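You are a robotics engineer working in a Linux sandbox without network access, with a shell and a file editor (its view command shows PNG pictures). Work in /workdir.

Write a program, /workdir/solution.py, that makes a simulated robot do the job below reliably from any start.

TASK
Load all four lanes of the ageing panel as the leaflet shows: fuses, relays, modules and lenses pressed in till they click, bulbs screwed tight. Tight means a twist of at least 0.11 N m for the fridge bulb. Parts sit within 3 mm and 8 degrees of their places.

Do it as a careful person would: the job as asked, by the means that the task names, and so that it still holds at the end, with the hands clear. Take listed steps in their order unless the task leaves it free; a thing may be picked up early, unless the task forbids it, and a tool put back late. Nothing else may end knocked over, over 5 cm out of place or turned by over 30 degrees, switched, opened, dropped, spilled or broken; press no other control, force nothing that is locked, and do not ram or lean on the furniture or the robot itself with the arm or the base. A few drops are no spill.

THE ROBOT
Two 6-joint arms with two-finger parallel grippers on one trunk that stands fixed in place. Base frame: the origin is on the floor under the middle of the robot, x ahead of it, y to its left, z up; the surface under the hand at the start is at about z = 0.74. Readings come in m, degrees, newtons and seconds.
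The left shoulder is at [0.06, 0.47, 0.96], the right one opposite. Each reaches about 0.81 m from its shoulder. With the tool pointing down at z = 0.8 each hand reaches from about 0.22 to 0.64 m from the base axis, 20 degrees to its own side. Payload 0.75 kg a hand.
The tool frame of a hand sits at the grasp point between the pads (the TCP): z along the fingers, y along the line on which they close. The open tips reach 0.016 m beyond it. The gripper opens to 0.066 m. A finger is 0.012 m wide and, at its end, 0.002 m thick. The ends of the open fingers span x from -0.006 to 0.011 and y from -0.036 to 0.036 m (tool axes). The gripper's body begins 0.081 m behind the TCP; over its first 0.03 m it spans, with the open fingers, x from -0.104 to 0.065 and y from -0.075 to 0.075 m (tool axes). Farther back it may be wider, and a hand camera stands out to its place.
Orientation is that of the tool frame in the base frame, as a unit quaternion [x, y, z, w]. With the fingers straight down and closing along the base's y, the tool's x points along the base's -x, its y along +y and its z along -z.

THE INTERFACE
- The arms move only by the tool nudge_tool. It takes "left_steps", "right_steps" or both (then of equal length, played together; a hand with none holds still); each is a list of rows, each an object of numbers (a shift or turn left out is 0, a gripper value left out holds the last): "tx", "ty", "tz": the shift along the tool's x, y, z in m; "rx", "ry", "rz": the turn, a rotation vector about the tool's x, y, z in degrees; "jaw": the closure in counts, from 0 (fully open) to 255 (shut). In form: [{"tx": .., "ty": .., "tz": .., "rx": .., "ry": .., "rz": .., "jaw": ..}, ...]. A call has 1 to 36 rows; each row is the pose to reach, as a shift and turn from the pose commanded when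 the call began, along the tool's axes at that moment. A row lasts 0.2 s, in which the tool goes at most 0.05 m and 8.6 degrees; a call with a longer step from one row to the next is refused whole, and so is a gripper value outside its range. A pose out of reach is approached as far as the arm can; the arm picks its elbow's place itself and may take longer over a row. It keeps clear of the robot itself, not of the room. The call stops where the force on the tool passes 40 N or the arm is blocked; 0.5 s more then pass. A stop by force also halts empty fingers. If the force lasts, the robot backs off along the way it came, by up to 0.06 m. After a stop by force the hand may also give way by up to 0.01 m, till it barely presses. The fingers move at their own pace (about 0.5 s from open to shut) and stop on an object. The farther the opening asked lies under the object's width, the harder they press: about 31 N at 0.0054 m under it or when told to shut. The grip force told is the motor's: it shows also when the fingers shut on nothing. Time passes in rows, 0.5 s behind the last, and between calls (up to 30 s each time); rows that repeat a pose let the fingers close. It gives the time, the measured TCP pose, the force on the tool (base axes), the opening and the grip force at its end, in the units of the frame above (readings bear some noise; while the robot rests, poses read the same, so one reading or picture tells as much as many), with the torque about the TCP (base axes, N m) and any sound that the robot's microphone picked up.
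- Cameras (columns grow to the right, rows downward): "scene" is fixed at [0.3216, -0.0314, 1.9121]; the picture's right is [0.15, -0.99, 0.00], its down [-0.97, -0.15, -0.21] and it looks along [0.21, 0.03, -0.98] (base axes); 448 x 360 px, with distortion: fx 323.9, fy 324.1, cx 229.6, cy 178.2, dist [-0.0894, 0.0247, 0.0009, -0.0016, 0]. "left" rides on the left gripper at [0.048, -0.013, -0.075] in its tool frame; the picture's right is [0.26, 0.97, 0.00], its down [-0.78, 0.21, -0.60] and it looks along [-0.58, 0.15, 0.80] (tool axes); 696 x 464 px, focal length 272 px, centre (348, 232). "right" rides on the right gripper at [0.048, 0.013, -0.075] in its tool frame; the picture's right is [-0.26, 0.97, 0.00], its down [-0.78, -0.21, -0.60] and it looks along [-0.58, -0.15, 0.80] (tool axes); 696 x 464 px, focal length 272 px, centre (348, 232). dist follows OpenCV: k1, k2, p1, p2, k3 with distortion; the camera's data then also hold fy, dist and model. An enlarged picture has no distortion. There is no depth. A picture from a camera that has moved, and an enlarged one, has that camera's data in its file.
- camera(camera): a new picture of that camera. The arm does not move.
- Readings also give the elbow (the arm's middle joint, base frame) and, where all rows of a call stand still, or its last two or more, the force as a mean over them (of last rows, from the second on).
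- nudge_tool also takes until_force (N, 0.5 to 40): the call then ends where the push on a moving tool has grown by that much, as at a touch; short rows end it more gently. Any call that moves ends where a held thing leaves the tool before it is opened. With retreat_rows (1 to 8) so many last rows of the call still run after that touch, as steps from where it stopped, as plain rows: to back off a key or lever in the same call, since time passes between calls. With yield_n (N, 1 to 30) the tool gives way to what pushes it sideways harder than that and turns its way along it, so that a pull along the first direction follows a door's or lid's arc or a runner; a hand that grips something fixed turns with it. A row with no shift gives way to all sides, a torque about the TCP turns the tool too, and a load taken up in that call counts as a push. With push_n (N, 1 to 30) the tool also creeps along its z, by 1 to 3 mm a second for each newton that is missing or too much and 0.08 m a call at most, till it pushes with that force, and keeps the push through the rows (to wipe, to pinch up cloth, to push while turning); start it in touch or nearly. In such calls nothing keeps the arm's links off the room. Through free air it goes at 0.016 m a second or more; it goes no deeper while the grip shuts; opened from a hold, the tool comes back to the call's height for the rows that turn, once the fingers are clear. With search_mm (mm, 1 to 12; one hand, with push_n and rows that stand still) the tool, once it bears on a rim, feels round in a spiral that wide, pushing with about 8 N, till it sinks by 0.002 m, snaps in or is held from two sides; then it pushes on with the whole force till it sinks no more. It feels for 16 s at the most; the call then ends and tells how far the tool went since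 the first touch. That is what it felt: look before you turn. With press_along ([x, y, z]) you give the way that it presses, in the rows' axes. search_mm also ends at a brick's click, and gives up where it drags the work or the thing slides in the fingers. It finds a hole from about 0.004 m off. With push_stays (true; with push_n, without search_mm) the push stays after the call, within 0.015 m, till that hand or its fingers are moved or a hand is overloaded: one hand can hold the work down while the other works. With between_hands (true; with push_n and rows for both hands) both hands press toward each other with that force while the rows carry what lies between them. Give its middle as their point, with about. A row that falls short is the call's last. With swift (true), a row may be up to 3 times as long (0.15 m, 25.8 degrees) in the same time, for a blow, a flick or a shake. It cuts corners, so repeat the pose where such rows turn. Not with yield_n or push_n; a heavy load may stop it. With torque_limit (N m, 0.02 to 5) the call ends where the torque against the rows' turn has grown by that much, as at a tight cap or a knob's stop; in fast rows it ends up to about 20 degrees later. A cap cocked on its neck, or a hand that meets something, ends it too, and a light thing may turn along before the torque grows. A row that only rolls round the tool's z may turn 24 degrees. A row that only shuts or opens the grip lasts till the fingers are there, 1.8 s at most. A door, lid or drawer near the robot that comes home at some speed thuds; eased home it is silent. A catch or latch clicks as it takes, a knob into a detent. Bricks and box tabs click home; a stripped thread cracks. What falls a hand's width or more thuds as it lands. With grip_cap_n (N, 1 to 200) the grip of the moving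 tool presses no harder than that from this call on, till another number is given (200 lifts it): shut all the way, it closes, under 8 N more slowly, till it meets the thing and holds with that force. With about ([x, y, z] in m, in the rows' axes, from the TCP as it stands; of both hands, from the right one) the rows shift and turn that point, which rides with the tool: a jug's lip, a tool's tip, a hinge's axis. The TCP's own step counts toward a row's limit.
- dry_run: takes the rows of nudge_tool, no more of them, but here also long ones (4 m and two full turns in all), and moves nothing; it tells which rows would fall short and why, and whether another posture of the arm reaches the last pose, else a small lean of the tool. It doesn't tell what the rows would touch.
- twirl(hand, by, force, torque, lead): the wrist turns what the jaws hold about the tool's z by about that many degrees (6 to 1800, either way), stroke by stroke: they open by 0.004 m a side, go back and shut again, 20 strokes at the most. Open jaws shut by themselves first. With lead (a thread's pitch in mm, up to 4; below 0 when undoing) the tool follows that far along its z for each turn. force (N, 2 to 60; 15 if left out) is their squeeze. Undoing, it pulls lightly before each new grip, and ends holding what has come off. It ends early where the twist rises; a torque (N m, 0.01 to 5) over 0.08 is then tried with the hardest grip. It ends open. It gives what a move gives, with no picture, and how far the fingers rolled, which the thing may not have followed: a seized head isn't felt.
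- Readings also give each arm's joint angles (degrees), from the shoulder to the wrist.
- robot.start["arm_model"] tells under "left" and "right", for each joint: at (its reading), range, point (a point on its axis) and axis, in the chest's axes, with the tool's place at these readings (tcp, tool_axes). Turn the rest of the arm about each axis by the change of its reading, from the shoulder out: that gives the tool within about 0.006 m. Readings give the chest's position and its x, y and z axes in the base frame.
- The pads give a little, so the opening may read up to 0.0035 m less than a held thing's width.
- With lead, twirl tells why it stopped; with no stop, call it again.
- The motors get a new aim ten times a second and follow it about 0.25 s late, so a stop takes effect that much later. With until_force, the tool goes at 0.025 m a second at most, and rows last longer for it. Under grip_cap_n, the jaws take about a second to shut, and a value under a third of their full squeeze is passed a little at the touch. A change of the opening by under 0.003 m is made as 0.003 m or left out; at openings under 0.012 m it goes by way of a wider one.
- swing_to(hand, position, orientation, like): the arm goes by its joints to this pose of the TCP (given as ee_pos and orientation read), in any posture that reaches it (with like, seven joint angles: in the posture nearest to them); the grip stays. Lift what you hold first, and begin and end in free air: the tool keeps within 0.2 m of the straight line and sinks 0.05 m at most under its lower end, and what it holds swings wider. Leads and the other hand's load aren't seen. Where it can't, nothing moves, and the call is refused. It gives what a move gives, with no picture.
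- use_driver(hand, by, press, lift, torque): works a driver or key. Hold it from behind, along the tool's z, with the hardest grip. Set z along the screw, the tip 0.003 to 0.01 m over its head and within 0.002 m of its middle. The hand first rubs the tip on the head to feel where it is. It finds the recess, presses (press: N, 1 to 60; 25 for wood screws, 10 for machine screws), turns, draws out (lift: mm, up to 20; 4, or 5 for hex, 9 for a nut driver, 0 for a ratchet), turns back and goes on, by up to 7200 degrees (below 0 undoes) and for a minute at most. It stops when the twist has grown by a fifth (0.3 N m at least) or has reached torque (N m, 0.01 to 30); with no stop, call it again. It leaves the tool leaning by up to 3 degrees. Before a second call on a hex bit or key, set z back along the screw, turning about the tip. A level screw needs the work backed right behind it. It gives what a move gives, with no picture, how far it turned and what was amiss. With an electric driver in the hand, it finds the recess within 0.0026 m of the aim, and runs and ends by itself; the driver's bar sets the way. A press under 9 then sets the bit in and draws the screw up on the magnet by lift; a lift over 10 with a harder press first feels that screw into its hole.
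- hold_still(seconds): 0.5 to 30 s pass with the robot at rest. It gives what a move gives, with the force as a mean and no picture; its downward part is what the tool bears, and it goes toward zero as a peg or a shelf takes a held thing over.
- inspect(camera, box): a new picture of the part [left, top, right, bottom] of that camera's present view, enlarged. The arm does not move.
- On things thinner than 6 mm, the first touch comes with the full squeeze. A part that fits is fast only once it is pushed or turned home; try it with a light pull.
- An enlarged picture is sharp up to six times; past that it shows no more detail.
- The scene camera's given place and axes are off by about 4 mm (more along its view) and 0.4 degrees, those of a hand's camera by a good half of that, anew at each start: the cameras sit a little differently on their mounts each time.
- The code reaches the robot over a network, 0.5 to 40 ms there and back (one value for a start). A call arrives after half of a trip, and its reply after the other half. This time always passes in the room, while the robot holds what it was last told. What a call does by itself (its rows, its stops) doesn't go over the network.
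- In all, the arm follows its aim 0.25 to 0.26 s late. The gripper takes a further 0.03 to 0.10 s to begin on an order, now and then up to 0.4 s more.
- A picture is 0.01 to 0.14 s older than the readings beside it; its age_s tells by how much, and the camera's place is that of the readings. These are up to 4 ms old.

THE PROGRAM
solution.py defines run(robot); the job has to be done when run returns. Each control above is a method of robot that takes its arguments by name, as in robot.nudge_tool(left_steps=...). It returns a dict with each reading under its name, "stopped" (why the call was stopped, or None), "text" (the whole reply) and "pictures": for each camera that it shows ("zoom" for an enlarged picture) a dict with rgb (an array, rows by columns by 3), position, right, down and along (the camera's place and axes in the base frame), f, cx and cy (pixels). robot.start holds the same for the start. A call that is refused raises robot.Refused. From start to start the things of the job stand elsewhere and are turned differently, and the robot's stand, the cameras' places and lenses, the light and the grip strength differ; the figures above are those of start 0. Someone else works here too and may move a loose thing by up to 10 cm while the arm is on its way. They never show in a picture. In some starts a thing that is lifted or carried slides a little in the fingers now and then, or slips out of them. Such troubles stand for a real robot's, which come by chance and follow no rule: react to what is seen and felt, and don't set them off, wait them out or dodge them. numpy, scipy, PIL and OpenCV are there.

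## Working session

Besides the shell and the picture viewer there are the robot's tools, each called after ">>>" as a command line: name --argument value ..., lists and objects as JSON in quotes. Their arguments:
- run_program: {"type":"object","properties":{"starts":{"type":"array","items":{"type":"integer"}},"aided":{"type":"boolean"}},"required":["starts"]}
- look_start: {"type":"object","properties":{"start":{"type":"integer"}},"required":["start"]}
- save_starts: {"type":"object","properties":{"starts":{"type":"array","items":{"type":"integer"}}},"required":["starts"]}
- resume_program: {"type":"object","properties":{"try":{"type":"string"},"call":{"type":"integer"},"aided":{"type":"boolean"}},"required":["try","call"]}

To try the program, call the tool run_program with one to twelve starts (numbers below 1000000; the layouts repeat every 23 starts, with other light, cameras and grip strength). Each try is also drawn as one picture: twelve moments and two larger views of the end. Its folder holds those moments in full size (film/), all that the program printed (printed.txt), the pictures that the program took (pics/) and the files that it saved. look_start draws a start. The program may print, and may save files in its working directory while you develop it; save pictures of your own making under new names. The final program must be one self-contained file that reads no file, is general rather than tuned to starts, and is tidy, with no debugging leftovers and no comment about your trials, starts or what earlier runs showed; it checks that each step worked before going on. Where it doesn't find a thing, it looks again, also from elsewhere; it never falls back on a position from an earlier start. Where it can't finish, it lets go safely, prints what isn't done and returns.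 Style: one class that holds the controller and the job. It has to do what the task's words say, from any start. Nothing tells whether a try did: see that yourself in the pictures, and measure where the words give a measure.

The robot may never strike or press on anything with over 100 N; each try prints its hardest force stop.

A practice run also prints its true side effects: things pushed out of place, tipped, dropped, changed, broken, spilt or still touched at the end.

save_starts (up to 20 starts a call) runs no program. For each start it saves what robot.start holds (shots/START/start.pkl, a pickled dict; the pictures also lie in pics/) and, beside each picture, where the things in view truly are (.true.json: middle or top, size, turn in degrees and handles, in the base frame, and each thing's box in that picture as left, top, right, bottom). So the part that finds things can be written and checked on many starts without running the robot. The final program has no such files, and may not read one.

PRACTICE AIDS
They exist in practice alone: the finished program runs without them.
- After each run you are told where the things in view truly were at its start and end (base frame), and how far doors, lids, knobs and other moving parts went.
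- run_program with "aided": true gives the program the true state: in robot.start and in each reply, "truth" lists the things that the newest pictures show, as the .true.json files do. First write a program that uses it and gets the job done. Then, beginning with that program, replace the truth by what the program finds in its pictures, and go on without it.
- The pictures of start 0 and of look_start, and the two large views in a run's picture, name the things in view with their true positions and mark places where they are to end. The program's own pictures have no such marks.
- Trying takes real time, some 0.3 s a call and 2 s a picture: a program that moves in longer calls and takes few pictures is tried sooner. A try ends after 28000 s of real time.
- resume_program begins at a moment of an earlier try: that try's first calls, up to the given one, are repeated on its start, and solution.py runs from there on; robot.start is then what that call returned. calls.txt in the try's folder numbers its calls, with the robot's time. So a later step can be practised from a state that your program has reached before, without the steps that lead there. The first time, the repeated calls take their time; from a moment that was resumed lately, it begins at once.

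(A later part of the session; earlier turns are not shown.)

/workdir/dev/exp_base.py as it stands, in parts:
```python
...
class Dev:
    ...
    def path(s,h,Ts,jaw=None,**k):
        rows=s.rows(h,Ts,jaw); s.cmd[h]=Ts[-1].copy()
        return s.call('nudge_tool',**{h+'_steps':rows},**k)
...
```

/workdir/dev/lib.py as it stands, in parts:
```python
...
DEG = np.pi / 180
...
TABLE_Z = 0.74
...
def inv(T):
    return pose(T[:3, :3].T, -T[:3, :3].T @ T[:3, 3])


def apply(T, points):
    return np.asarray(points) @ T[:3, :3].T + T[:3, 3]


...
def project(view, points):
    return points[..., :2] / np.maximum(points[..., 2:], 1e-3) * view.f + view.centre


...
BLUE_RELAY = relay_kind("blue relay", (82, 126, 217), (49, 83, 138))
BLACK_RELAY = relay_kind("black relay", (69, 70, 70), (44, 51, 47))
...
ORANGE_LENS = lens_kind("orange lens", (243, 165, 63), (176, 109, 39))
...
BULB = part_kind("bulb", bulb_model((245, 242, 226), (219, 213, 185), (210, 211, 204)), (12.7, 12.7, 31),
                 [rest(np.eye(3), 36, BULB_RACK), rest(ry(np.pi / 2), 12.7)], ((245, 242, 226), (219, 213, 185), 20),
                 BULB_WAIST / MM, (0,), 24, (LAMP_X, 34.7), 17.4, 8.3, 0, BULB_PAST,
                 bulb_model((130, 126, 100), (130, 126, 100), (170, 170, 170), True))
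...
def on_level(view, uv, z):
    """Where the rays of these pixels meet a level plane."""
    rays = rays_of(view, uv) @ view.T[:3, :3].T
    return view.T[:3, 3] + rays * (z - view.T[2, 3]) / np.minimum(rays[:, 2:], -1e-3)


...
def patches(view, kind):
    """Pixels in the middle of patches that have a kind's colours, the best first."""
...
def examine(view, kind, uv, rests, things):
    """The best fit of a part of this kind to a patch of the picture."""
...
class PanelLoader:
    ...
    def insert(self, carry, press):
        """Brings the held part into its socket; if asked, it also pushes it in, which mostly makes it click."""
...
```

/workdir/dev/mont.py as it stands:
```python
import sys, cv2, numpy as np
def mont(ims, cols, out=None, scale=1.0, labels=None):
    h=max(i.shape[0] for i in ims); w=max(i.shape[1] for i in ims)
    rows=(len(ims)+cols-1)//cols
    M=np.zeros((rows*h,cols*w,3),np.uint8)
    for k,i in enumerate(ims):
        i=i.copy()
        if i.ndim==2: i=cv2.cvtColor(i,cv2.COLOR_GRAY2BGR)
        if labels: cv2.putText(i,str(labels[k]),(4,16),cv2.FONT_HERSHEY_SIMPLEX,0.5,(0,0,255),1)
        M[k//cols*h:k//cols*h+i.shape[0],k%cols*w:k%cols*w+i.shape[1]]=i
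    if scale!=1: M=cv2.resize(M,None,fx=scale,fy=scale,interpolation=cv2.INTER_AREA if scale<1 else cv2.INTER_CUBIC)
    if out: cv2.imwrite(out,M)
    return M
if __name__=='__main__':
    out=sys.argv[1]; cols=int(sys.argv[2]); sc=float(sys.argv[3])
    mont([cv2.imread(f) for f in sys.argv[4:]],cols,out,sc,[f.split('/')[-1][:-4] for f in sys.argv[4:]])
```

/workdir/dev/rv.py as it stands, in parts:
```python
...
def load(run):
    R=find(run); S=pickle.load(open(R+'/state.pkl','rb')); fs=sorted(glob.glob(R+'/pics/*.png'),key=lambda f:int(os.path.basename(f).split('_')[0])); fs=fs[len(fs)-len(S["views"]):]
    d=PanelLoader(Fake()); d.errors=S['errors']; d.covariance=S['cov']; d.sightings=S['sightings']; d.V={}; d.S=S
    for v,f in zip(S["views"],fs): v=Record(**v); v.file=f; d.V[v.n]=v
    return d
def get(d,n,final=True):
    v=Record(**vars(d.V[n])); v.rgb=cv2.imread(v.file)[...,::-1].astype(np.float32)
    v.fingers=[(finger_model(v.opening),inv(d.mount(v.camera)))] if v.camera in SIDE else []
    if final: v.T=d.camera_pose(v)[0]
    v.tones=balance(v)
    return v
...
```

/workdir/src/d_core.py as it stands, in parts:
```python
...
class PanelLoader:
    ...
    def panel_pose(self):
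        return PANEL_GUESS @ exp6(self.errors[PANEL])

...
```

```bash
cd /workdir; sed -n 260,500p src/e_job.py; cat src/x_dev.py
```

```text
                self.approach(carry)
            off, clicks = self.land(carry, offset), self.clicks
            self.note("off", off)
            sunk, miss = kind.rim - off[2], np.abs(off[:2] - offset).max()
            if not self.holding(carry):
                return False
            if kind is BULB:
                if sunk > 5 * MM:
                    return True
                blocked += 1
                offset = DITHER[blocked % len(DITHER)]
            elif not press:
                if miss < 1.6 * MM and sunk > -3 * MM:
                    return True
            elif sunk > 1.5 * MM or miss < kind.funnel and sunk > -3 * MM:
                sunk += self.press(hand, part.T[:3, 3], off[2], (12,))
                if self.clicks == clicks and (sunk > 1.3 * MM or kind is FUSE):
                    sunk += self.press(hand, part.T[:3, 3], kind.rim - sunk, (20,))
                if self.clicks > clicks or sunk > 1.3 * MM and kind is not FUSE:
                    return True
                if kind is FUSE:
                    tilt = self.held_off(carry, self.measure(carry))[3]
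                    self.note("NOTE", "tilt", round(tilt / DEG, 1))
                    if abs(tilt) < 2 * DEG:
                        return True
                    offset = np.array([0, np.clip(off[1] - np.sign(tilt) * MM, -2.5 * MM, 2.5 * MM)])
                else:
                    blocked += 1
                    offset = DITHER[blocked % len(DITHER)]
            self.relax(hand)
            self.lift(hand, part.T[:3, 3], max(kind.rim - self.held_off(carry, seat)[2], 0) + 0.004)
        return False

    def press(self, hand, point, depth, forces):
        """Pushes a point on the tool straight down, force by force, till a click is heard; returns how far it sank."""
        q, J = self.read_joints(hand), self.point_jacobian(hand, point)
        down = np.linalg.solve(J.T @ J + 0.01 ** 2 * np.eye(6), -J[2] * depth)
        start, T, clicks = q + FRICTION * np.eye(6)[1], self.hand_pose(hand), self.clicks
        self.drift[hand] *= 0
        for force in forces:
            ramp = np.linspace(force - 8, force, 5)
            aims = [start + down * min(f / 12, 1) - J[2] * f / STIFFNESS for f in ramp]
            stopped = self.drive(hand, aims + aims[-1:])["stopped"]
            self.note("pressed", force, -self.miss_of(hand, T, point))
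            if stopped or self.clicks > clicks:
                break
        return self.miss_of(hand, T, point)[2]

    def press_top(self, hand, part, height):
        """Presses with the fingertips on a part that lies so far over its seat."""
        self.set_jaws(hand, 0.004)
        now, top = self.hand_pose(hand), part.T[:3, 3] + part.kind.half[2] * UP
        corner = min(TIP_CORNERS, key=lambda p: apply(now, p)[2])
        T = shifted(now, top - apply(now, corner))
        self.move(hand, shifted(T, 0.005 * UP), step=0.005)
        self.lower(hand, corner, self.poise(hand, T, corner, 1.2 * MM) + MM, 2)
        self.press(hand, corner, height, (12, 19, 24))
        self.relax(hand)
        self.move(hand, shifted(T, 0.02 * UP), step=0.008)
        self.set_jaws(hand, BULB_OPENING)

    def seated(self, hand, part):
        """Looks how a part that was let go lies in its socket; returns its offset from its seat, if it is seen."""
        view = self.look(hand)
        found = self.sight(view, "panel", in_camera(view, self.things()[1:]))
        seat = (view.T @ found.T if found else self.panel_pose()) @ self.seat(part.kind, part.socket)
        seat = min((seat @ turn for turn in part.kind.turns), key=lambda T: np.abs(T - part.T)[:3, :3].sum())
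        spread = spread_at(seat, (0.5, 0.5, 2), (3, 3, 1))
        guesses = [shifted(seat, height * UP) for height in (0, part.kind.perch)]
        found = max((lay_closely(view, part.kind.near, T, spread, self.things(but=part)) for T in guesses),
                    key=lambda found: found.share + found.like)
        self.note("home", part, found, seat)
        if found.share < 0.55:
            return None
        part.T = found.T
        return log6(inv(seat) @ found.T)

    def press_home(self, hand, part, clicked):
        """Sees to it that a part in its socket has clicked and lies in its seat."""
        for attempt in range(4):
            off, clicks = self.seated(hand, part), self.clicks
            if off is None:
                return clicked
            if off[2] < (3 * MM if clicked else MM if part.kind in LENSES else -2 * MM):
                return clicked
            if attempt == 3 or np.abs(off[:2]).max() > 3 * MM:
                return False
            self.press_top(hand, part, max(off[2], MM))
            clicked |= self.clicks > clicks

    # ------------------------------------------------------------ bulbs

    def stroke(self, part):
        """The hand and lean that turn a bulb farthest at a time, and the yaws that the hand goes through."""
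        heights, points = relief(self.things(but=part)), hand_points(2 * BULB.half[1], BULB_OPENING)
        waist, options = apply(self.panel_pose(), self.seat(BULB, part.socket)[:3, 3]) + BULB_WAIST * UP, []
        for hand in SIDE:
            for lean in range(25, 60, 5):
                arc = []
                for yaw in range(120, -95, -5):
                    T = grasp(waist, yaw, lean, BULB_PAST)
                    cost = awkwardness(self.joints_for(hand, T))
                    arc = arc[-18:] + [(yaw, cost)] if cost < 3.2 and clearance(heights, points, T) > 3 * MM else []
                    if len(arc) > 3:
                        yaws, costs = np.transpose(arc)
                        options.append(Record(worth=len(arc) - costs.mean() - lean / 20, hand=hand, lean=lean, yaws=yaws))
        return max(options, key=lambda option: option.worth, default=None)

    def bulb_height(self, hand, part):
        """Looks how far the bulb between the open fingers stands over its seat."""
        view, things = self.look(hand), self.things(but=part)
        guess, J = self.expected(view, "panel")
        panel = fit(view, self.panel_shape, guess, self.doubt(J), in_camera(view, self.things()[1:]), wide=False)
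        if panel.share > 0.4:
            view.T = self.panel_pose() @ inv(panel.T)
        found = lay_closely(view, BULB.near, part.T, spread_at(part.T, (0.05, 0.05, 1), 0), things, wide=False)
        seat = self.panel_pose() @ self.seat(BULB, part.socket)
        height = np.clip((found.T - seat)[2, 3], -MM, BULB.perch + 2 * MM)
        part.T = shifted(seat, height * UP)
        self.note("bulb", round(height * 1e3, 2), round(found.share, 2), round(panel.share, 2))
        return height

    def twist(self, hand, point):
        """The torque on the tool about the vertical through a point, with the joints' friction in it."""
        lever = self.hand_pose(hand)[:3, 3] - point
        return (self.reading[hand + "_moment"] + np.cross(lever, self.reading[hand + "_force"]))[2]

    def screw(self, part):
        """Turns a bulb in, stroke by stroke, till it sinks no more and the fingers slip on it under the twist."""
        stroke = self.stroke(part)
        if stroke is None:
            return False
        hand, span = stroke.hand, stroke.yaws[0] - stroke.yaws[-1]
        self.note("stroke", hand, stroke.lean, stroke.yaws[[0, -1]])
        self.park_other(hand)

        def at(yaw):
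            return grasp(part.T[:3, 3] + BULB_WAIST * UP, yaw, stroke.lean, BULB_PAST)

        part.T = shifted(self.panel_pose() @ self.seat(BULB, part.socket), BULB.perch * UP)
        self.travel(hand, shifted(at(stroke.yaws[0]), 0.035 * UP), BULB_OPENING)
        self.move(hand, at(stroke.yaws[0]), step=0.008)
        grip, running, tight = BULB_GRIP, [], 0
        for count in range(int(2000 / span)):
            if count:
                self.follow(hand, [at(yaw) for yaw in stroke.yaws[::-1]] + [at(stroke.yaws[0])])
            self.align(hand, at(stroke.yaws[0]), TIP, 1.5 * MM, 2.5 * MM, tries=3)
            height = self.bulb_height(hand, part)
            self.set_jaws(hand, 0, grip_cap_n=grip)
            axis, start = pose(p=part.T[:3, 3]), self.hand_pose(hand)
            way = [shifted(axis @ pose(rz(-turn * DEG)) @ inv(axis) @ start, -(MM + BULB_PITCH * turn / 360) * UP)
                   for turn in stroke.yaws[0] - stroke.yaws]
            self.follow(hand, way + way[-1:])
            twist = self.twist(hand, axis[:3, 3])
            self.note("twist", round(twist, 2), grip, self.miss_of(hand, way[-1], TIP))
            self.set_jaws(hand, BULB_OPENING)
            if height > 1.5 * MM or not running:
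                running.append(twist)
            elif twist - np.median(running) > BULB_TWIST:
                tight += 1
            elif height < 0.3 * MM:
                grip += 2
            if tight == 2:
                break
        self.rise(hand, 0.04)
        return tight == 2

    # ------------------------------------------------------------ the job

    def drop(self, carry):
        """Gives up a carry: opens the hand, lifts it and looks where everything is."""
        if self.held:
            self.release(carry)
        self.set_jaws(carry.hand, min(carry.width + GAP, JAW_SPAN))
        self.rise(carry.hand, 0.04)
        self.survey()

    def install(self, kind, lane):
        """Gets one part into its seat. Lenses of one colour look alike, but each clicks in one lane alone:
        one that doesn't is left lying there, to be taken on to the other lane."""
        self.note("=====", kind.name, lane)
        part = None
        for _ in range(8):
            loose = [other for other in self.parts if other.kind is kind and not other.home]
            loose.sort(key=lambda other: (other.socket != lane, other is not part, other.socket is None, other.T[1, 3]))
            carry = next(filter(None, (self.plan(other, lane) for other in loose)), None)
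            self.note("plan", carry)
            if carry is None:
                return False
            part, clicks = carry.part, self.clicks
            if not self.pick(carry):
                self.note("TROUBLE", "pick")
                self.drop(carry)
            elif carry.socket is None:
                if not self.put_down(carry):
                    self.note("TROUBLE", "put down")
                    self.drop(carry)
            elif not self.insert(carry, carry.socket == lane):
                self.note("TROUBLE", "insert")
                self.drop(carry)
            else:
                self.release(carry)
                part.socket = carry.socket
                if part.socket == lane:
                    part.home = self.screw(part) if kind is BULB else self.press_home(carry.hand, part, self.clicks > clicks)
                    if not part.home:
                        self.note("TROUBLE", "lens" if kind in LENSES else "home")
                    if part.home or kind in LENSES:
                        return part.home
        return False

    def prepare(self):
        for hand in SIDE:
            self.swing(hand, ASIDE[hand])
            self.parked.add(hand)
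        self.sight(self.look_down_at(PANEL_GUESS[:3, 3], 0.19), "panel")
        for hand in SIDE:
            self.calibrate(hand)
            self.swing(hand, ASIDE[hand])
        self.survey()

    def load(self):
        self.prepare()
        for step in LEAFLET:
            lanes = range(len(LANES))[::-1]
            for _ in range(3):
                lanes = [lane for lane in lanes if not self.install(step[lane], lane)]
            for lane in lanes:
                print("Not done:", step[lane].name, "in lane", lane + 1)
        for hand in SIDE:
            self.park(hand)

# ================= development only
import pickle, time, os
np.set_printoptions(precision=3, suppress=True, linewidth=220)
LOGF = None
VIEWS = []
def log(*a):
    global LOGF
    if LOGF is None: LOGF = open('dev.txt', 'w')
    print(*a, file=LOGF, flush=True)
def md(v): return (np.asarray(v) / mm_deg(1, 1)).round(2)
def extra(r):
    skip = ('left', 'right', 'chest', 'time')
    return ' / '.join(l for l in r['text'].split('\n') if not l.startswith(skip) or 'joints allow' not in l and ':' not in l[:24])
CAP = [1700]
class Abort(BaseException): pass
class Spy:
    def __init__(s, robot): s.r = robot; s.start = robot.start; s.Refused = robot.Refused; s.n = 0
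    def __getattr__(s, name):
        def f(**k):
            r = getattr(s.r, name)(**k); s.n += 1; s.last = r
            if s.n > CAP[0]: raise Abort('cap')
            if name in ('camera', 'inspect') and 'heard' in r['text']: log('   #%d' % s.n, 'picture w 0 0', [l for l in r['text'].split('\n') if 'heard' in l])
            if name not in ('camera', 'inspect'):
                h = k.get('hand') or ('left' if 'left_steps' in k else 'right')
                o = {a: (np.round(b, 3).tolist() if isinstance(b, list) else b) for a, b in k.items() if 'steps' not in a and a not in ('hand', 'position', 'orientation', 'like')}
                log('   #%d' % s.n, name[:2], h[0], len(k.get(h + '_steps', [])), o or '', 't', r['time'], 'p', *(np.array(r[h + '_ee_pos']) * 1e3).round(1), 'F', *np.round(r[h + '_force']).astype(int), 'M', *r[h + '_moment'], 'w', round(r[h + '_grip_width'] * 1e3, 1), r[h + '_grip_force'], extra(r))
            return r
        return f
class Dev(PanelLoader):
    def __init__(s, robot): super().__init__(Spy(robot))
    def look(s, camera, window=None):
        v = super().look(camera, window); v.n = s.robot.n
        VIEWS.append({k: a for k, a in vars(v).items() if k not in ('rgb', 'fingers', 'tones')} | {'opening': s.opening(camera) if camera in SIDE else 0, 'tag': getattr(s, 'tag', ''), 'truth': s.robot.last.get('truth')})
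        return v
    def sight(s, view, thing, others=()):
        g = s.expected(view, thing)[0]; f = super().sight(view, thing, others)
        if f: VIEWS[-1].setdefault('fits', []).append(Record(edge=f.edge))
        log('   sight', view.n, thing, None if f is None else ('%.2f %d' % (f.share, f.count), md(log6(f.T @ inv(g)))))
        return f
    def note(s, what, *a):
        if what in ('find', 'held', 'home'):
            p, f, T = a; log('  ', what, p.kind.name, '%.2f %.2f' % (f.share, f.like), md(np.r_[(f.T - T)[:3, 3], rotvec(f.T[:3, :3] @ T[:3, :3].T)]), 'at', (f.T[:3, 3] * 1e3).round(1), [(t['centre'], t['yaw'], t['tilt']) for t in VIEWS[-1]['truth'] or [] if p.kind.name in t['name'] and np.linalg.norm(t['centre'] - f.T[:3, 3]) < 0.022] or '')
            VIEWS[-1].setdefault('fits', []).append(Record(edge=f.edge))
        elif what == 'plan':
            c = a[0]
            if c is None: return log('PLAN none')
            ang = lambda T: 'yaw %.0f lean %.0f q %s' % (np.arctan2(-T[0, 1], T[1, 1]) / DEG, np.arcsin(-T[2, 0]) / DEG, (s.joints_for(c.hand, T) / DEG).round().astype(int).tolist())
            log('PLAN', c.part.kind.name, c.hand, 'cost %.1f' % c.cost, 'from', c.part.T[:3, 3], ang(c.part.T @ c.turn @ c.grasp), 'to', c.socket, c.to[:3, 3], ang(c.to @ c.grasp))
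        else: log('  ', what, *[md(x) if isinstance(x, np.ndarray) and x.shape == (6,) else x for x in a])
        if what == 'TROUBLE':
            s.troubles = getattr(s, 'troubles', []) + [a[0]]
            log('   TRUTH', [(t['name'], t['centre'], t['yaw'], t['tilt']) for t in s.robot.camera(camera='scene').get('truth') or [] if t['tilt'] > 10 or t['centre'][2] < 0.7]); VIEWS.append({'n': s.robot.n, 'camera': 'extra', 'truth': s.robot.last.get('truth')})
            if s.fatal(s.troubles): raise Abort(a[0])
    def fatal(s, t): return len([x for x in t if x != 'lens']) > 4 or len(t) > 8
    def install(s, kind, lane):
        s.save('state_%04d.pkl' % s.robot.n, []); return super().install(kind, lane)
    def save(s, name='state.pkl', views=VIEWS):
        pickle.dump(dict(views=views, racks=[(r is BULB_RACK, T) for r, T in s.racks], errors=s.errors, cov=s.covariance, sightings=s.sightings, parts=[dict(vars(p), kind=KINDS.index(p.kind), rack=p.rack is not None) for p in s.parts]), open(name, 'wb'))
    def begin(s, hands=SIDE):
        for h in SIDE: s.swing(h, ASIDE[h]); s.parked.add(h)
        s.sight(s.look_down_at(PANEL_GUESS[:3, 3], 0.19), 'panel')
        for h in hands:
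            s.calibrate(h); s.swing(h, ASIDE[h])
        log('errors', s.errors / SPREAD, 'sd', np.sqrt(np.diag(s.covariance)) / SPREAD); log('panel', log6(s.panel_pose()) * 1e3)
    def lag(s, h):
        q = s.read_joints(h); return ((q - ik(h, s.aim[h]) - sag(h, q)) / DEG).round(2)
    def truth(s, name):
        return [t for t in s.robot.start['truth'] if t['name'] == name]

def run(robot):
    d=Dev(robot)
    try: go(d)
    except Abort as e: log('   NOTE ABORT', e); print('ABORT', e)
    finally: d.save()
```

```bash
cd /workdir; cat dev/det3.py; cat dev/rv.py; cat dev/ov.py; ls runs/039_start10 | head -20; ls runs/039_start10/pics | head -60; nproc
```

```text
import sys; sys.path.insert(0,'/workdir/dev')
from rv import *
NAMES={'banded fuse':FUSE,'blue relay':BLUE_RELAY,'black relay':BLACK_RELAY,'chip module':MODULE,'clear lens':CLEAR_LENS,'orange lens':ORANGE_LENS,'fridge bulb':BULB}
for R in sorted(glob.glob('/workdir/runs/021_*'))[int(sys.argv[1])::2]:
    d=load(R); t0=time.time(); truth=[]; fits=[]
    for n,v in d.V.items():
        if v.tag!='tile': continue
        for t in v.truth:
            if t['name'] in NAMES and not any(np.allclose(t['centre'],u['centre'],atol=0.003) for u in truth): truth.append(t)
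        fits+=d.detect(get(d,n))
    out=[]
    for t in truth:
        s=[f.score for f in fits if f.kind is NAMES[t['name']] and np.linalg.norm(f.T[:2,3]-t['centre'][:2])<0.016]
        out.append((round(max(s,default=0),2),t['name']))
    false=[(round(f.score,2),f.kind.name,f.T[:2,3].round(2).tolist()) for f in fits if not (f.kind is BULB and f.T[0,3]>0.6 and f.T[1,3]>0.08) and not any(f.kind is NAMES[t['name']] and np.linalg.norm(f.T[:2,3]-t['centre'][:2])<0.016 for t in truth)]
    print(R[-8:],len(truth),round(time.time()-t0),'low',[(float(a),b) for a,b in sorted(out)[:6]],'\n    false',[(float(a),b,c) for a,b,c in sorted(false)[::-1][:4]],flush=True)
import sys,glob,os; sys.path.insert(0,os.path.dirname(__file__))
from lib import *
from mont import mont
def find(run):
    if os.path.isdir(str(run)): return run
    if run in('last',None): return sorted(glob.glob('/workdir/runs/*'))[-1]
    a=str(run).split(':'); return sorted(glob.glob('/workdir/runs/%03d_*%s'%(int(a[0]),'start'+a[1] if len(a)>1 else '')))[-1]
class Fake:
    def __init__(s): s.start=pickle.load(open('/workdir/shots/0/start.pkl','rb'))
def load(run):
    R=find(run); S=pickle.load(open(R+'/state.pkl','rb')); fs=sorted(glob.glob(R+'/pics/*.png'),key=lambda f:int(os.path.basename(f).split('_')[0])); fs=fs[len(fs)-len(S["views"]):]
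    d=PanelLoader(Fake()); d.errors=S['errors']; d.covariance=S['cov']; d.sightings=S['sightings']; d.V={}; d.S=S
    for v,f in zip(S["views"],fs): v=Record(**v); v.file=f; d.V[v.n]=v
    return d
def get(d,n,final=True):
    v=Record(**vars(d.V[n])); v.rgb=cv2.imread(v.file)[...,::-1].astype(np.float32)
    v.fingers=[(finger_model(v.opening),inv(d.mount(v.camera)))] if v.camera in SIDE else []
    if final: v.T=d.camera_pose(v)[0]
    v.tones=balance(v)
    return v
def draw(view,res,scale=1):
    im=np.clip(view.rgb[...,::-1],0,255).astype(np.uint8).copy()
    if scale!=1: im=cv2.resize(im,None,fx=scale,fy=scale,interpolation=cv2.INTER_CUBIC)
    for r in res:
        uv=(r.edge.uv+0.5)*scale-0.5
        for p,h in zip(uv,getattr(r.edge,'hit',np.zeros(len(uv)))):
            cv2.circle(im,(int(p[0]*16),int(p[1]*16)),14,(255,255,0) if h else (255,0,255),-1,cv2.LINE_AA,4)
    return im
if __name__=='__main__':
    # rv.py run cols scale [crop] n n n
    d=load(sys.argv[1]); a=sys.argv[4:]; crop=a and a[0]=='c'; a=a[1:] if crop else a; ims=[]; ns=[]
    for n in map(int,a):
        n=min(d.V,key=lambda k:abs(k-n-0.1)); im=cv2.imread(d.V[n].file); ns.append(n)
        if crop and d.V[n].camera in SIDE: im=im[40:340,148:548]
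        ims.append(im)
    mont(ims,int(sys.argv[2]),'/workdir/v/a.png',float(sys.argv[3]),ns)
import sys; sys.path.insert(0,'/workdir/dev')
from rv import *
# ov.py run cols scale crop(x0,y0,x1,y1) calls: pictures with the fitted outlines
d=load(sys.argv[1]); cols=int(sys.argv[2]); sc=float(sys.argv[3]); c=[int(v) for v in sys.argv[4].split(',')]; ims=[]; ns=[]
for n in map(int,sys.argv[5:]):
    n=min(d.V,key=lambda k:abs(k-n-0.1)); v=get(d,n); im=draw(v,getattr(v,'fits',[])[-1:],sc); ns.append(n)
    ims.append(im[int(c[1]*sc):int(c[3]*sc),int(c[0]*sc):int(c[2]*sc)])
mont(ims,cols,'/workdir/v/a.png',1,ns)
calls.txt
dev.txt
film
film.png
pics
printed.txt
solution.py
state.pkl
state_0059.pkl
state_0106.pkl
state_0153.pkl
state_0195.pkl
state_0233.pkl
state_0271.pkl
state_0303.pkl
state_0328.pkl
state_0350.pkl
state_0374.pkl
state_0396.pkl
state_0417.pkl
000_left.json
000_left.png
000_right.json
000_right.png
000_scene.json
000_scene.png
004_zoom.json
004_zoom.png
006_left.json
006_left.png
008_left.json
008_left.png
011_left.json
011_left.png
013_left.json
013_left.png
017_right.json
017_right.png
020_right.json
020_right.png
022_right.json
022_right.png
024_right.json
024_right.png
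027_right.json
027_right.png
029_right.json
029_right.png
034_zoom.json
034_zoom.png
035_zoom.json
035_zoom.png
036_zoom.json
036_zoom.png
037_zoom.json
037_zoom.png
038_zoom.json
038_zoom.png
039_zoom.json
039_zoom.png
040_zoom.json
040_zoom.png
041_zoom.json
041_zoom.png
042_zoom.json
042_zoom.png
044_zoom.json
044_zoom.png
045_zoom.json
045_zoom.png
046_zoom.json
046_zoom.png
047_zoom.json
047_zoom.png
048_zoom.json
048_zoom.png
049_zoom.json
049_zoom.png
050_zoom.json
050_zoom.png
2
```

```bash
cd /workdir; head -c 5000 runs/039_start10/dev.txt; cat dev/brief.py dev/embed.py
```

```text
   #1 sw l 0  t 1.9 p 272.4 499.6 1000.6 F 4 0 2 M -0.09 0.18 0.01 w 66.1 0.2 
   #2 sw r 0  t 5.2 p 80.2 -692.1 1000.2 F 1 -4 2 M 0.16 0.07 -0.02 w 66.1 0.0 
   sight 3 panel ('0.85 763', array([-1.73, -2.38, -2.89, -0.18,  0.06, -0.49]))
   #4 sw l 0  t 7.4 p 427.4 52.6 919.5 F -5 8 0 M 0.07 0.14 0.04 w 66.1 0.0 
   sight 5 panel ('0.84 758', array([ 7.03,  0.34,  5.77,  2.6 ,  0.65, -1.17]))
   sight 5 fingers ('0.84 376', array([ 0.71, -1.07,  0.7 ,  0.31,  0.  ,  0.1 ]))
   #6 sw l 0  t 9.9 p 516.7 85.5 883.1 F -9 6 0 M 0.04 -0.15 0.08 w 66.1 0.2 
   sight 7 panel ('0.71 641', array([ 0.87,  1.21, -1.59, -0.83, -0.2 ,  0.18]))
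   sight 7 fingers ('0.85 377', array([ 0.05,  0.03,  0.04,  0.1 , -0.01,  0.03]))
   #8 sw l 0  t 13.0 p 510.7 45.6 855.6 F 6 -7 -1 M 0.06 0.08 0.12 w 66.1 0.0 
   sight 9 panel ('0.78 705', array([ 0.44, -0.38, -0.88,  0.13, -0.44, -0.06]))
   sight 9 fingers ('0.81 360', array([ 0.03,  0.03, -0.05,  0.08, -0.  , -0.02]))
   #10 sw l 0  t 15.8 p 559.8 61.3 847.5 F 9 -7 -4 M 0.09 0.13 -0.11 w 66.1 0.1 
   sight 11 panel ('0.80 721', array([ 0.19,  0.39, -0.36,  0.09,  0.07, -0.29]))
   sight 11 fingers ('0.81 362', array([0.  , 0.02, 0.02, 0.08, 0.03, 0.01]))
   #12 sw l 0  t 18.2 p 272.2 492.5 1000.4 F 6 2 2 M -0.03 -0.2 -0.03 w 66.1 0.1 
   #13 sw r 0  t 21.4 p 421.7 -191.2 918.2 F -5 -5 0 M -0.02 0.17 -0.07 w 66.1 0.1 
   sight 14 panel ('0.85 762', array([-0.31, -3.67, -0.42, -0.48,  1.12,  0.41]))
   sight 14 fingers ('0.82 364', array([ 1.19, -0.87,  1.69,  0.18,  0.26, -0.11]))
   #15 sw r 0  t 24.0 p 475.4 -248.7 882.8 F 1 1 2 M -0.04 0.12 0.08 w 66.1 0.0 
   sight 16 panel ('0.84 755', array([-0.95, -0.87, -1.23, -0.31, -0.12, -0.06]))
   sight 16 fingers ('0.77 346', array([-0.1 ,  0.03,  0.1 ,  0.06,  0.04, -0.  ]))
   #17 sw r 0  t 27.1 p 499.0 -79.1 860.3 F -4 -5 3 M -0.03 0.05 -0.11 w 66.1 0.0 
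   sight 18 panel ('0.86 775', array([-0.05, -0.42,  0.8 ,  0.12,  0.02,  0.01]))
   sight 18 fingers ('0.79 354', array([-0.02,  0.05,  0.03,  0.01, -0.01, -0.  ]))
   #19 sw r 0  t 28.9 p 420.8 -26.5 846.2 F -6 -7 2 M 0.08 -0.08 0.04 w 66.1 0.0 
   sight 20 panel ('0.84 752', array([-0.38, -1.05, -1.16,  0.3 , -0.14, -0.05]))
   sight 20 fingers ('0.81 363', array([-0.06,  0.07,  0.03,  0.04,  0.01,  0.  ]))
   #21 sw r 0  t 32.0 p 515.7 -100.2 853.9 F 1 0 1 M -0.1 0.02 0.06 w 66.1 0.1 
   sight 22 panel ('0.91 818', array([-0.48,  0.37,  0.03, -0.14, -0.26, -0.16]))
   sight 22 fingers ('0.77 341', array([-0.05,  0.03,  0.01,  0.  ,  0.05, -0.  ]))
   #23 sw r 0  t 35.2 p 472.7 -227.5 839.3 F 8 5 -3 M 0.07 0.06 -0.06 w 66.1 0.0 
   sight 24 panel ('0.90 807', array([ 0.16,  0.03, -0.61, -0.07,  0.15,  0.01]))
   sight 24 fingers ('0.82 365', array([-0.01,  0.05,  0.02,  0.02,  0.02, -0.01]))
   #25 sw r 0  t 38.8 p 80.5 -698.1 1000.6 F 1 -5 1 M -0.15 0.05 -0.02 w 66.1 0.0 
   #26 nu l 5  t 40.3 p 269.0 494.2 1001.3 F 3 0 -1 M -0.03 -0.09 -0.01 w 66.1 0.1 
   #27 nu r 5  t 41.8 p 79.9 -694.8 1001.9 F 1 -6 1 M -0.14 0.05 0.02 w 66.1 0.0 
   #46 nu l 24  t 52.9 p 420.7 251.8 917.6 F -6 4 -1 M -0.15 -0.17 -0.01 w 66.1 0.1 
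   #48 nu l 9  t 58.1 p 562.3 261.6 928.1 F -7 3 1 M 0.02 0.18 0.05 w 66.1 0.0 
   #50 nu l 12  t 61.9 p 419.5 103.6 918.7 F -7 6 -1 M -0.14 -0.18 -0.02 w 66.1 0.0 
   #52 nu l 26  t 70.9 p 298.2 418.0 931.4 F 6 -2 1 M -0.05 0.16 0.02 w 66.1 0.0 
   #53 nu r 35  t 78.4 p 424.6 -398.1 918.6 F -6 -1 -1 M 0.06 0.06 0.0 w 66.1 0.0 
   #55 nu r 13  t 83.3 p 584.5 -419.9 920.2 F -8 0 0 M 0.05 0.07 -0.03 w 66.1 0.0 
   #57 nu r 15  t 87.5 p 419.7 -146.9 919.1 F -7 -6 -1 M 0.15 -0.09 -0.02 w 66.1 0.2 
   #59 nu r 24  t 94.6 p 305.2 -418.2 932.1 F 6 1 0 M 0.05 0.17 -0.02 w 66.1 0.0 
   ===== fuse 3
PLAN fuse left cost 13.5 from [0.547 0.169 0.753] yaw 1 lean 40 q [39, 44, 91, -61, 29, 94] to 0 [0.517 0.003 0.781] yaw -90 lean 40 q [34, 59, 54, 46, 51, -80]
   #60 nu l 27  t 100.9 p 544.8 185.9 787.9 F -5 3 2 M 0.13 0.03 0.13 w 25.1 0.1 
   find fuse 0.93 0.89 [-0.82 -3.59 -0.05 -0.    0.    0.15] at [546.4 165.  753.3] [([0.549, 0.167, 0.753], 1.0, 9)]
   #62 nu l 6  t 102.8 p 544.6 183.7 766.1 F -5 4 3 M 0.12 0.04 0.12 w 25.1 0.1 
   al [-0.45  0.06 -3.25  0.18 -0.07  0.22]
   #63 nu l 2  t 103.7 p 545.4 182.4 764.8 F -1 2 2 M -0.08 -0.04 -0.1 w 25.1 0.1 
   al [-1.15  1.53 -1.93  0.51  0.05  0.35]
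   #64 nu l 2  t 104.6 p 542.5 185.7 761.0 F -2 3 3 M -0.12 -0.03 -0.14 w 25.1 0.0 
   al [ 1.54 -2.27  1.9  -0.46 -0.61 -0.39]
   #65 nu l 2  t 105.5 p 544.1 183.9 762.3 F 1 1 3 M 0.08 0.01 0.17 w 25.1 0.0 
   al [-0.01 -0.14  0.52 -0.27  0.08  0.18]
   #66 nu l 1 {'grip_cap_n': 200} t 106.4 p 544.1 183.7 762.2 F 2 -1 2 M 0.13 0.0 0.16 w 12.5 31.4 
   held fuse 0.95 0.92 [ 0.35 -0.03  0.15  0.01  0.    0.1 ] at [546.7 164.9 753.4] [([0.549, 0.167, 0.753], 1.0, 8)]
   #68 nu l 3  t 107.6 p 542.4 184.8 774.6 F 8 -5 -6 M -0.11 -0.06 -0.15 w 12.5 31.4 
   #69 nu l 27  t 113.8 p 529.9 20.9 819.7 F 0 -1 3 M 0.06 0.08 -0.11 w 12.5 31.2 
   sight 70 panel ('0.75 675', array([ 0import sys,re,glob
def find(run):
    a=str(run).split(':'); return sorted(glob.glob('/workdir/runs/%03d_*%s'%(int(a[0]),'start'+a[1] if len(a)>1 else '')))[-1]
def nums(s): return [float(x) for x in re.findall(r'-?\d+\.?\d*(?:e-?\d+)?',s)]
line='';n=0;out=[]
for l in open(find(sys.argv[1])+'/dev.txt'):
    l=re.sub(r' +',' ',l.strip()); w=l.split(' ')[0]
    v=nums(l.split('[',1)[1].split(']')[0]) if '[' in l and w in('off','pressed','home','find','held','twist') else None
    if l.startswith('#'):
        n=int(w[1:])
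        for k,t in (('snap','SNAP'),('thud','THUD'),('pop','POP'),('left the tool','SLIP'),('passed its limit','FSTOP'),('leant','LEANT'),('crack','CRACK'),('out of reach','REACH')):
            if k in l.split(' w ')[-1]: line+=' '+t
    elif w=='=====': out.append(line); line='== '+l[6:]
    elif w=='PLAN':
        m=re.findall(r'yaw (-?\d+) lean (-?\d+)',l); h=re.search(r'(left|right) cost (\S+)',l); to=re.search(r' to (\w+)',l)
        out.append(line); line='  #%d '%n+('none' if not h else '%s c%s %s/%s>%s %s/%s:'%(h.group(1)[0],h.group(2),*m[0],to.group(1),*m[1]))
    elif w=='find':
        sh=re.search(r'(-?\d\.\d\d) (-?\d\.\d\d)',l).groups(); line+=' f(%s,%s)'%sh
    elif w=='held':
        sh=float(re.search(r'(-?\d\.\d\d) ',l).group(1))
        if sh<0.45 or max(map(abs,v[:3]))>2.5 or max(map(abs,v[3:]))>4: line+=' h(%.2f|%.0f,%.0f,%.0f|%.0f,%.0f,%.0f)'%(sh,*v)
    elif w=='off': line+=' [%.1f %.1f %.1f]'%tuple(v[:3])
    elif w=='pressed': line+=' p%s:%.1f'%(l.split()[1],-v[2])
    elif w=='home': line+=' H(%s|%.1f %.1f %.1f|%.0f %.0f %.0f)'%(re.search(r'(\d\.\d\d) ',l).group(1),*v)
    elif w=='bulb': line+=' z'+l.split()[1]
    elif w=='twist': line+='/'+l.split()[1]
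    elif w in('TROUBLE','stroke','NOTE'): line+=' '+l
out.append(line)
a=int(sys.argv[2]) if len(sys.argv)>2 else 0; b=int(sys.argv[3]) if len(sys.argv)>3 else 999
print('\n'.join(o[:int(sys.argv[4]) if len(sys.argv)>4 else 330] for o in out[1:][a:b]))
import sys,base64,zlib; sys.path.insert(0,'/workdir/dev')
from rv import *
S=pickle.load(open(find(sys.argv[1])+'/state.pkl','rb')); S['views']=[]
print('import base64,zlib\nOLD=pickle.loads(zlib.decompress(base64.b64decode(%r)))'%base64.b64encode(zlib.compress(pickle.dumps(S))))
print('''def restore(d):
    d.errors=OLD['errors']; d.covariance=OLD['cov']; d.sightings=OLD['sightings']
    for p in OLD.get('parts',[]):
        p=Record(**p); p.kind=KINDS[p.kind]; p.rack=p.kind.rests[0].rack if p.rack else None; d.parts.append(p)
        if p.rack: d.racks.append((p.rack,p.T))
        if p.T[2,3]<0.3: d.held=p
''')
```

```bash
cd /workdir; cat > dev/miss.py <<'E'
import sys; sys.path.insert(0,'/workdir/dev')
from rv import *
# miss.py run x y : crops of survey views round a place
d=load(sys.argv[1]); P=np.array([float(sys.argv[2]),float(sys.argv[3]),0.755]); ims=[]; ns=[]
for n,v in d.V.items():
    if n<26 or n>60 or v.camera=='extra': continue
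    v=get(d,n); p=apply(inv(v.T),P); uv=project(v,p)
    if p[2]>0 and (uv>0).all() and (uv<v.size).all():
        r=int(0.07*v.f/p[2]); im=cv2.getRectSubPix(v.rgb[...,::-1].astype(np.uint8).copy(),(2*r,2*r),tuple(uv)); ims.append(cv2.resize(im,(260,260),interpolation=cv2.INTER_CUBIC)); ns.append(n)
pickle.dump((ims,ns),open('/tmp/m%s.pkl'%sys.argv[4],'wb')); print(ns)
E
python3 dev/miss.py 39:10 0.36 0.111 1; python3 dev/miss.py 39:10 0.5 -0.544 2; python3 dev/miss.py 39:15 0.365 0.26 3; python3 dev/miss.py 39:12 0.69 0.11 4
python3 - <<'E'
import pickle,sys; sys.path.insert(0,'/workdir/dev')
from mont import mont
I=[];N=[]
for k in '1234':
    a,b=pickle.load(open('/tmp/m%s.pkl'%k,'rb')); I+=a;N+=['%s:%d'%(k,n) for n in b]
mont(I,6,'/workdir/v/a.png',1,N)
E
```

```text
[31, 32, 33, 37, 38, 47, 58]
[28, 34, 35, 40, 51, 54]
[32, 33, 38, 39, 47]
[38, 43, 44, 47, 49, 51, 58]
```

View /workdir/v/a.png

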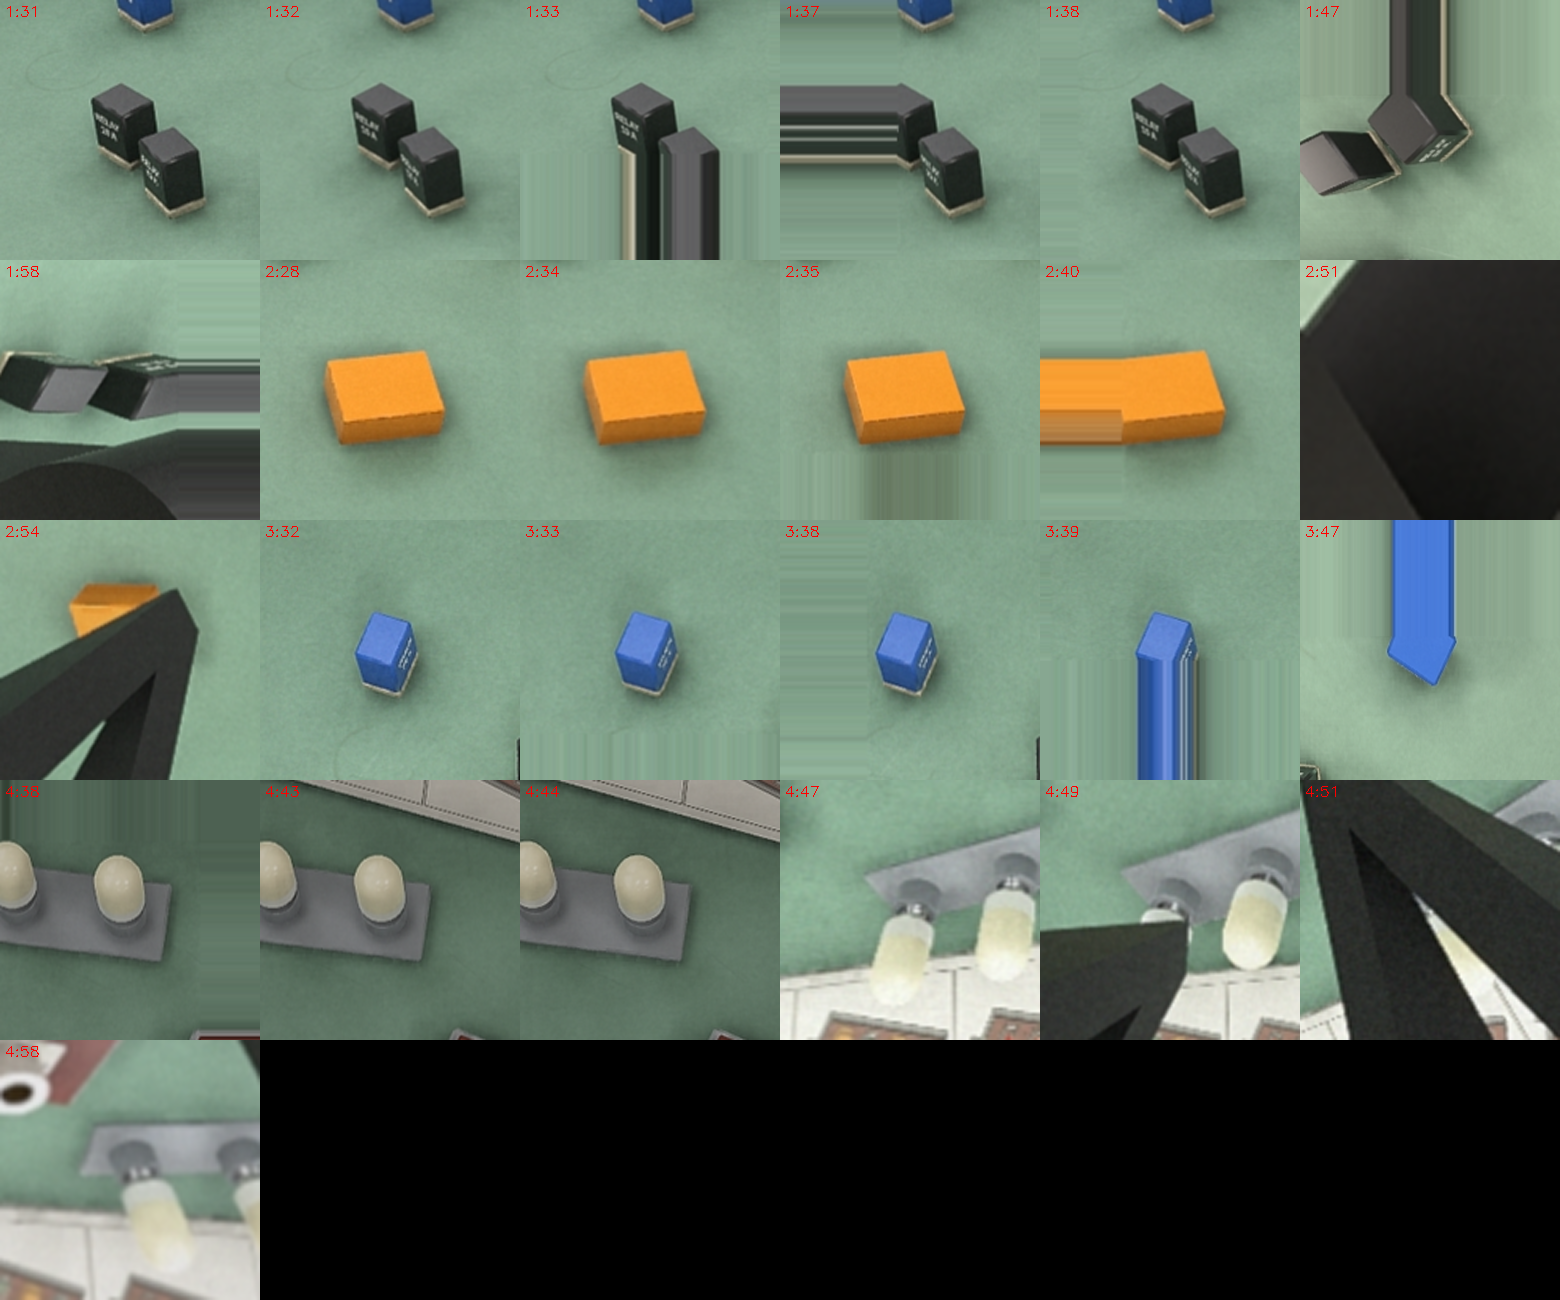

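```bash
cd /workdir; cat > dev/t40.py <<'E'
import sys; sys.path.insert(0,'/workdir/dev')
from rv import *
for run,P,kind,ns in (('39:10',(0.36,0.111),BLACK_RELAY,(31,32)),('39:10',(0.5,-0.544),ORANGE_LENS,(34,35)),('39:15',(0.365,0.26),BLUE_RELAY,(32,33)),('39:12',(0.69,0.11),BULB,(43,44))):
    d=load(run); P=np.array(P)
    for n in ns:
        v=get(d,n); fixed=[(d.panel_shape,d.panel_pose())]
        print(run,n,kind.name,'tile',on_level(v,v.size[None]/2,0.74)[0].round(3), [ (t['centre'],t['yaw']) for t in v.truth if kind.name in t['name'] and np.linalg.norm(t['centre'][:2]-P)<0.06])
        for i,uv in enumerate(patches(v,kind)):
            p=on_level(v,uv[None],TABLE_Z+1.3*kind.rests[0].height)[0]
            if np.linalg.norm(p[:2]-P)<0.05:
                f=examine(v,kind,uv,[w for w in kind.rests if w.R[2,2]>0.9],fixed)
                print('   ',i,p.round(3),None if f is None else ('%.2f %.2f %.2f'%(f.share,f.like,f.score),f.T[:3,3].round(3),round(np.arctan2(f.T[1,0],f.T[0,0])/DEG)))
        uv=project(v,apply(inv(v.T),np.r_[P,0.765])); print('    tone',v.tones[int(uv[1]),int(uv[0])],kind.marks.ravel())
E
python3 dev/t40.py
```

```text
39:10 31 black relay tile [0.316 0.006 0.74 ] [([0.371, 0.06, 0.758], -77.0), ([0.36, 0.111, 0.758], -65.0)]
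    tone [ 2.756  0.001 -0.002] [ 2.642 -0.009 -0.005  2.449 -0.082  0.005]
39:10 32 black relay tile [0.317 0.216 0.74 ] [([0.371, 0.06, 0.758], -77.0), ([0.36, 0.111, 0.758], -65.0)]
    tone [ 2.793  0.01  -0.007] [ 2.642 -0.009 -0.005  2.449 -0.082  0.005]
39:10 34 orange lens tile [ 0.558 -0.552  0.74 ] [([0.5, -0.544, 0.751], -106.0)]
    1 [ 0.489 -0.552  0.755] ('0.20 0.39 0.59', array([ 0.496, -0.545,  0.751]), -71)
    tone [2.992 0.313 0.995] [3.007 0.256 0.833 2.793 0.308 0.867]
39:10 35 orange lens tile [ 0.516 -0.405  0.74 ] [([0.5, -0.544, 0.751], -106.0)]
    1 [ 0.488 -0.551  0.755] ('0.24 0.32 0.56', array([ 0.493, -0.548,  0.751]), -88)
    tone [3.005 0.308 0.978] [3.007 0.256 0.833 2.793 0.308 0.867]
39:15 32 blue relay tile [0.316 0.199 0.74 ] [([0.365, 0.26, 0.758], -123.0)]
    0 [0.359 0.248 0.763] ('0.25 0.26 0.51', array([0.363, 0.249, 0.758]), -102)
    tone [ 3.066 -0.18  -0.463] [ 2.981 -0.269 -0.559  2.735 -0.31  -0.543]
39:15 33 blue relay tile [0.318 0.405 0.74 ] [([0.365, 0.26, 0.758], -123.0)]
    0 [0.359 0.248 0.763] ('0.20 0.20 0.40', array([0.359, 0.249, 0.758]), 1)
    tone [ 3.095 -0.173 -0.467] [ 2.981 -0.269 -0.559  2.735 -0.31  -0.543]
39:12 43 bulb tile [ 0.724 -0.002  0.74 ] []
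    16 [0.684 0.11  0.787] ('1.00 0.70 1.76', array([0.689, 0.113, 0.776]), 0)
    tone [3.266 0.036 0.123] [3.312 0.008 0.057 3.228 0.018 0.117]
39:12 44 bulb tile [0.723 0.202 0.74 ] []
    14 [0.683 0.109 0.787] ('1.00 0.63 1.69', array([0.689, 0.113, 0.776]), 0)
    tone [3.284 0.035 0.124] [3.312 0.008 0.057 3.228 0.018 0.117]
```

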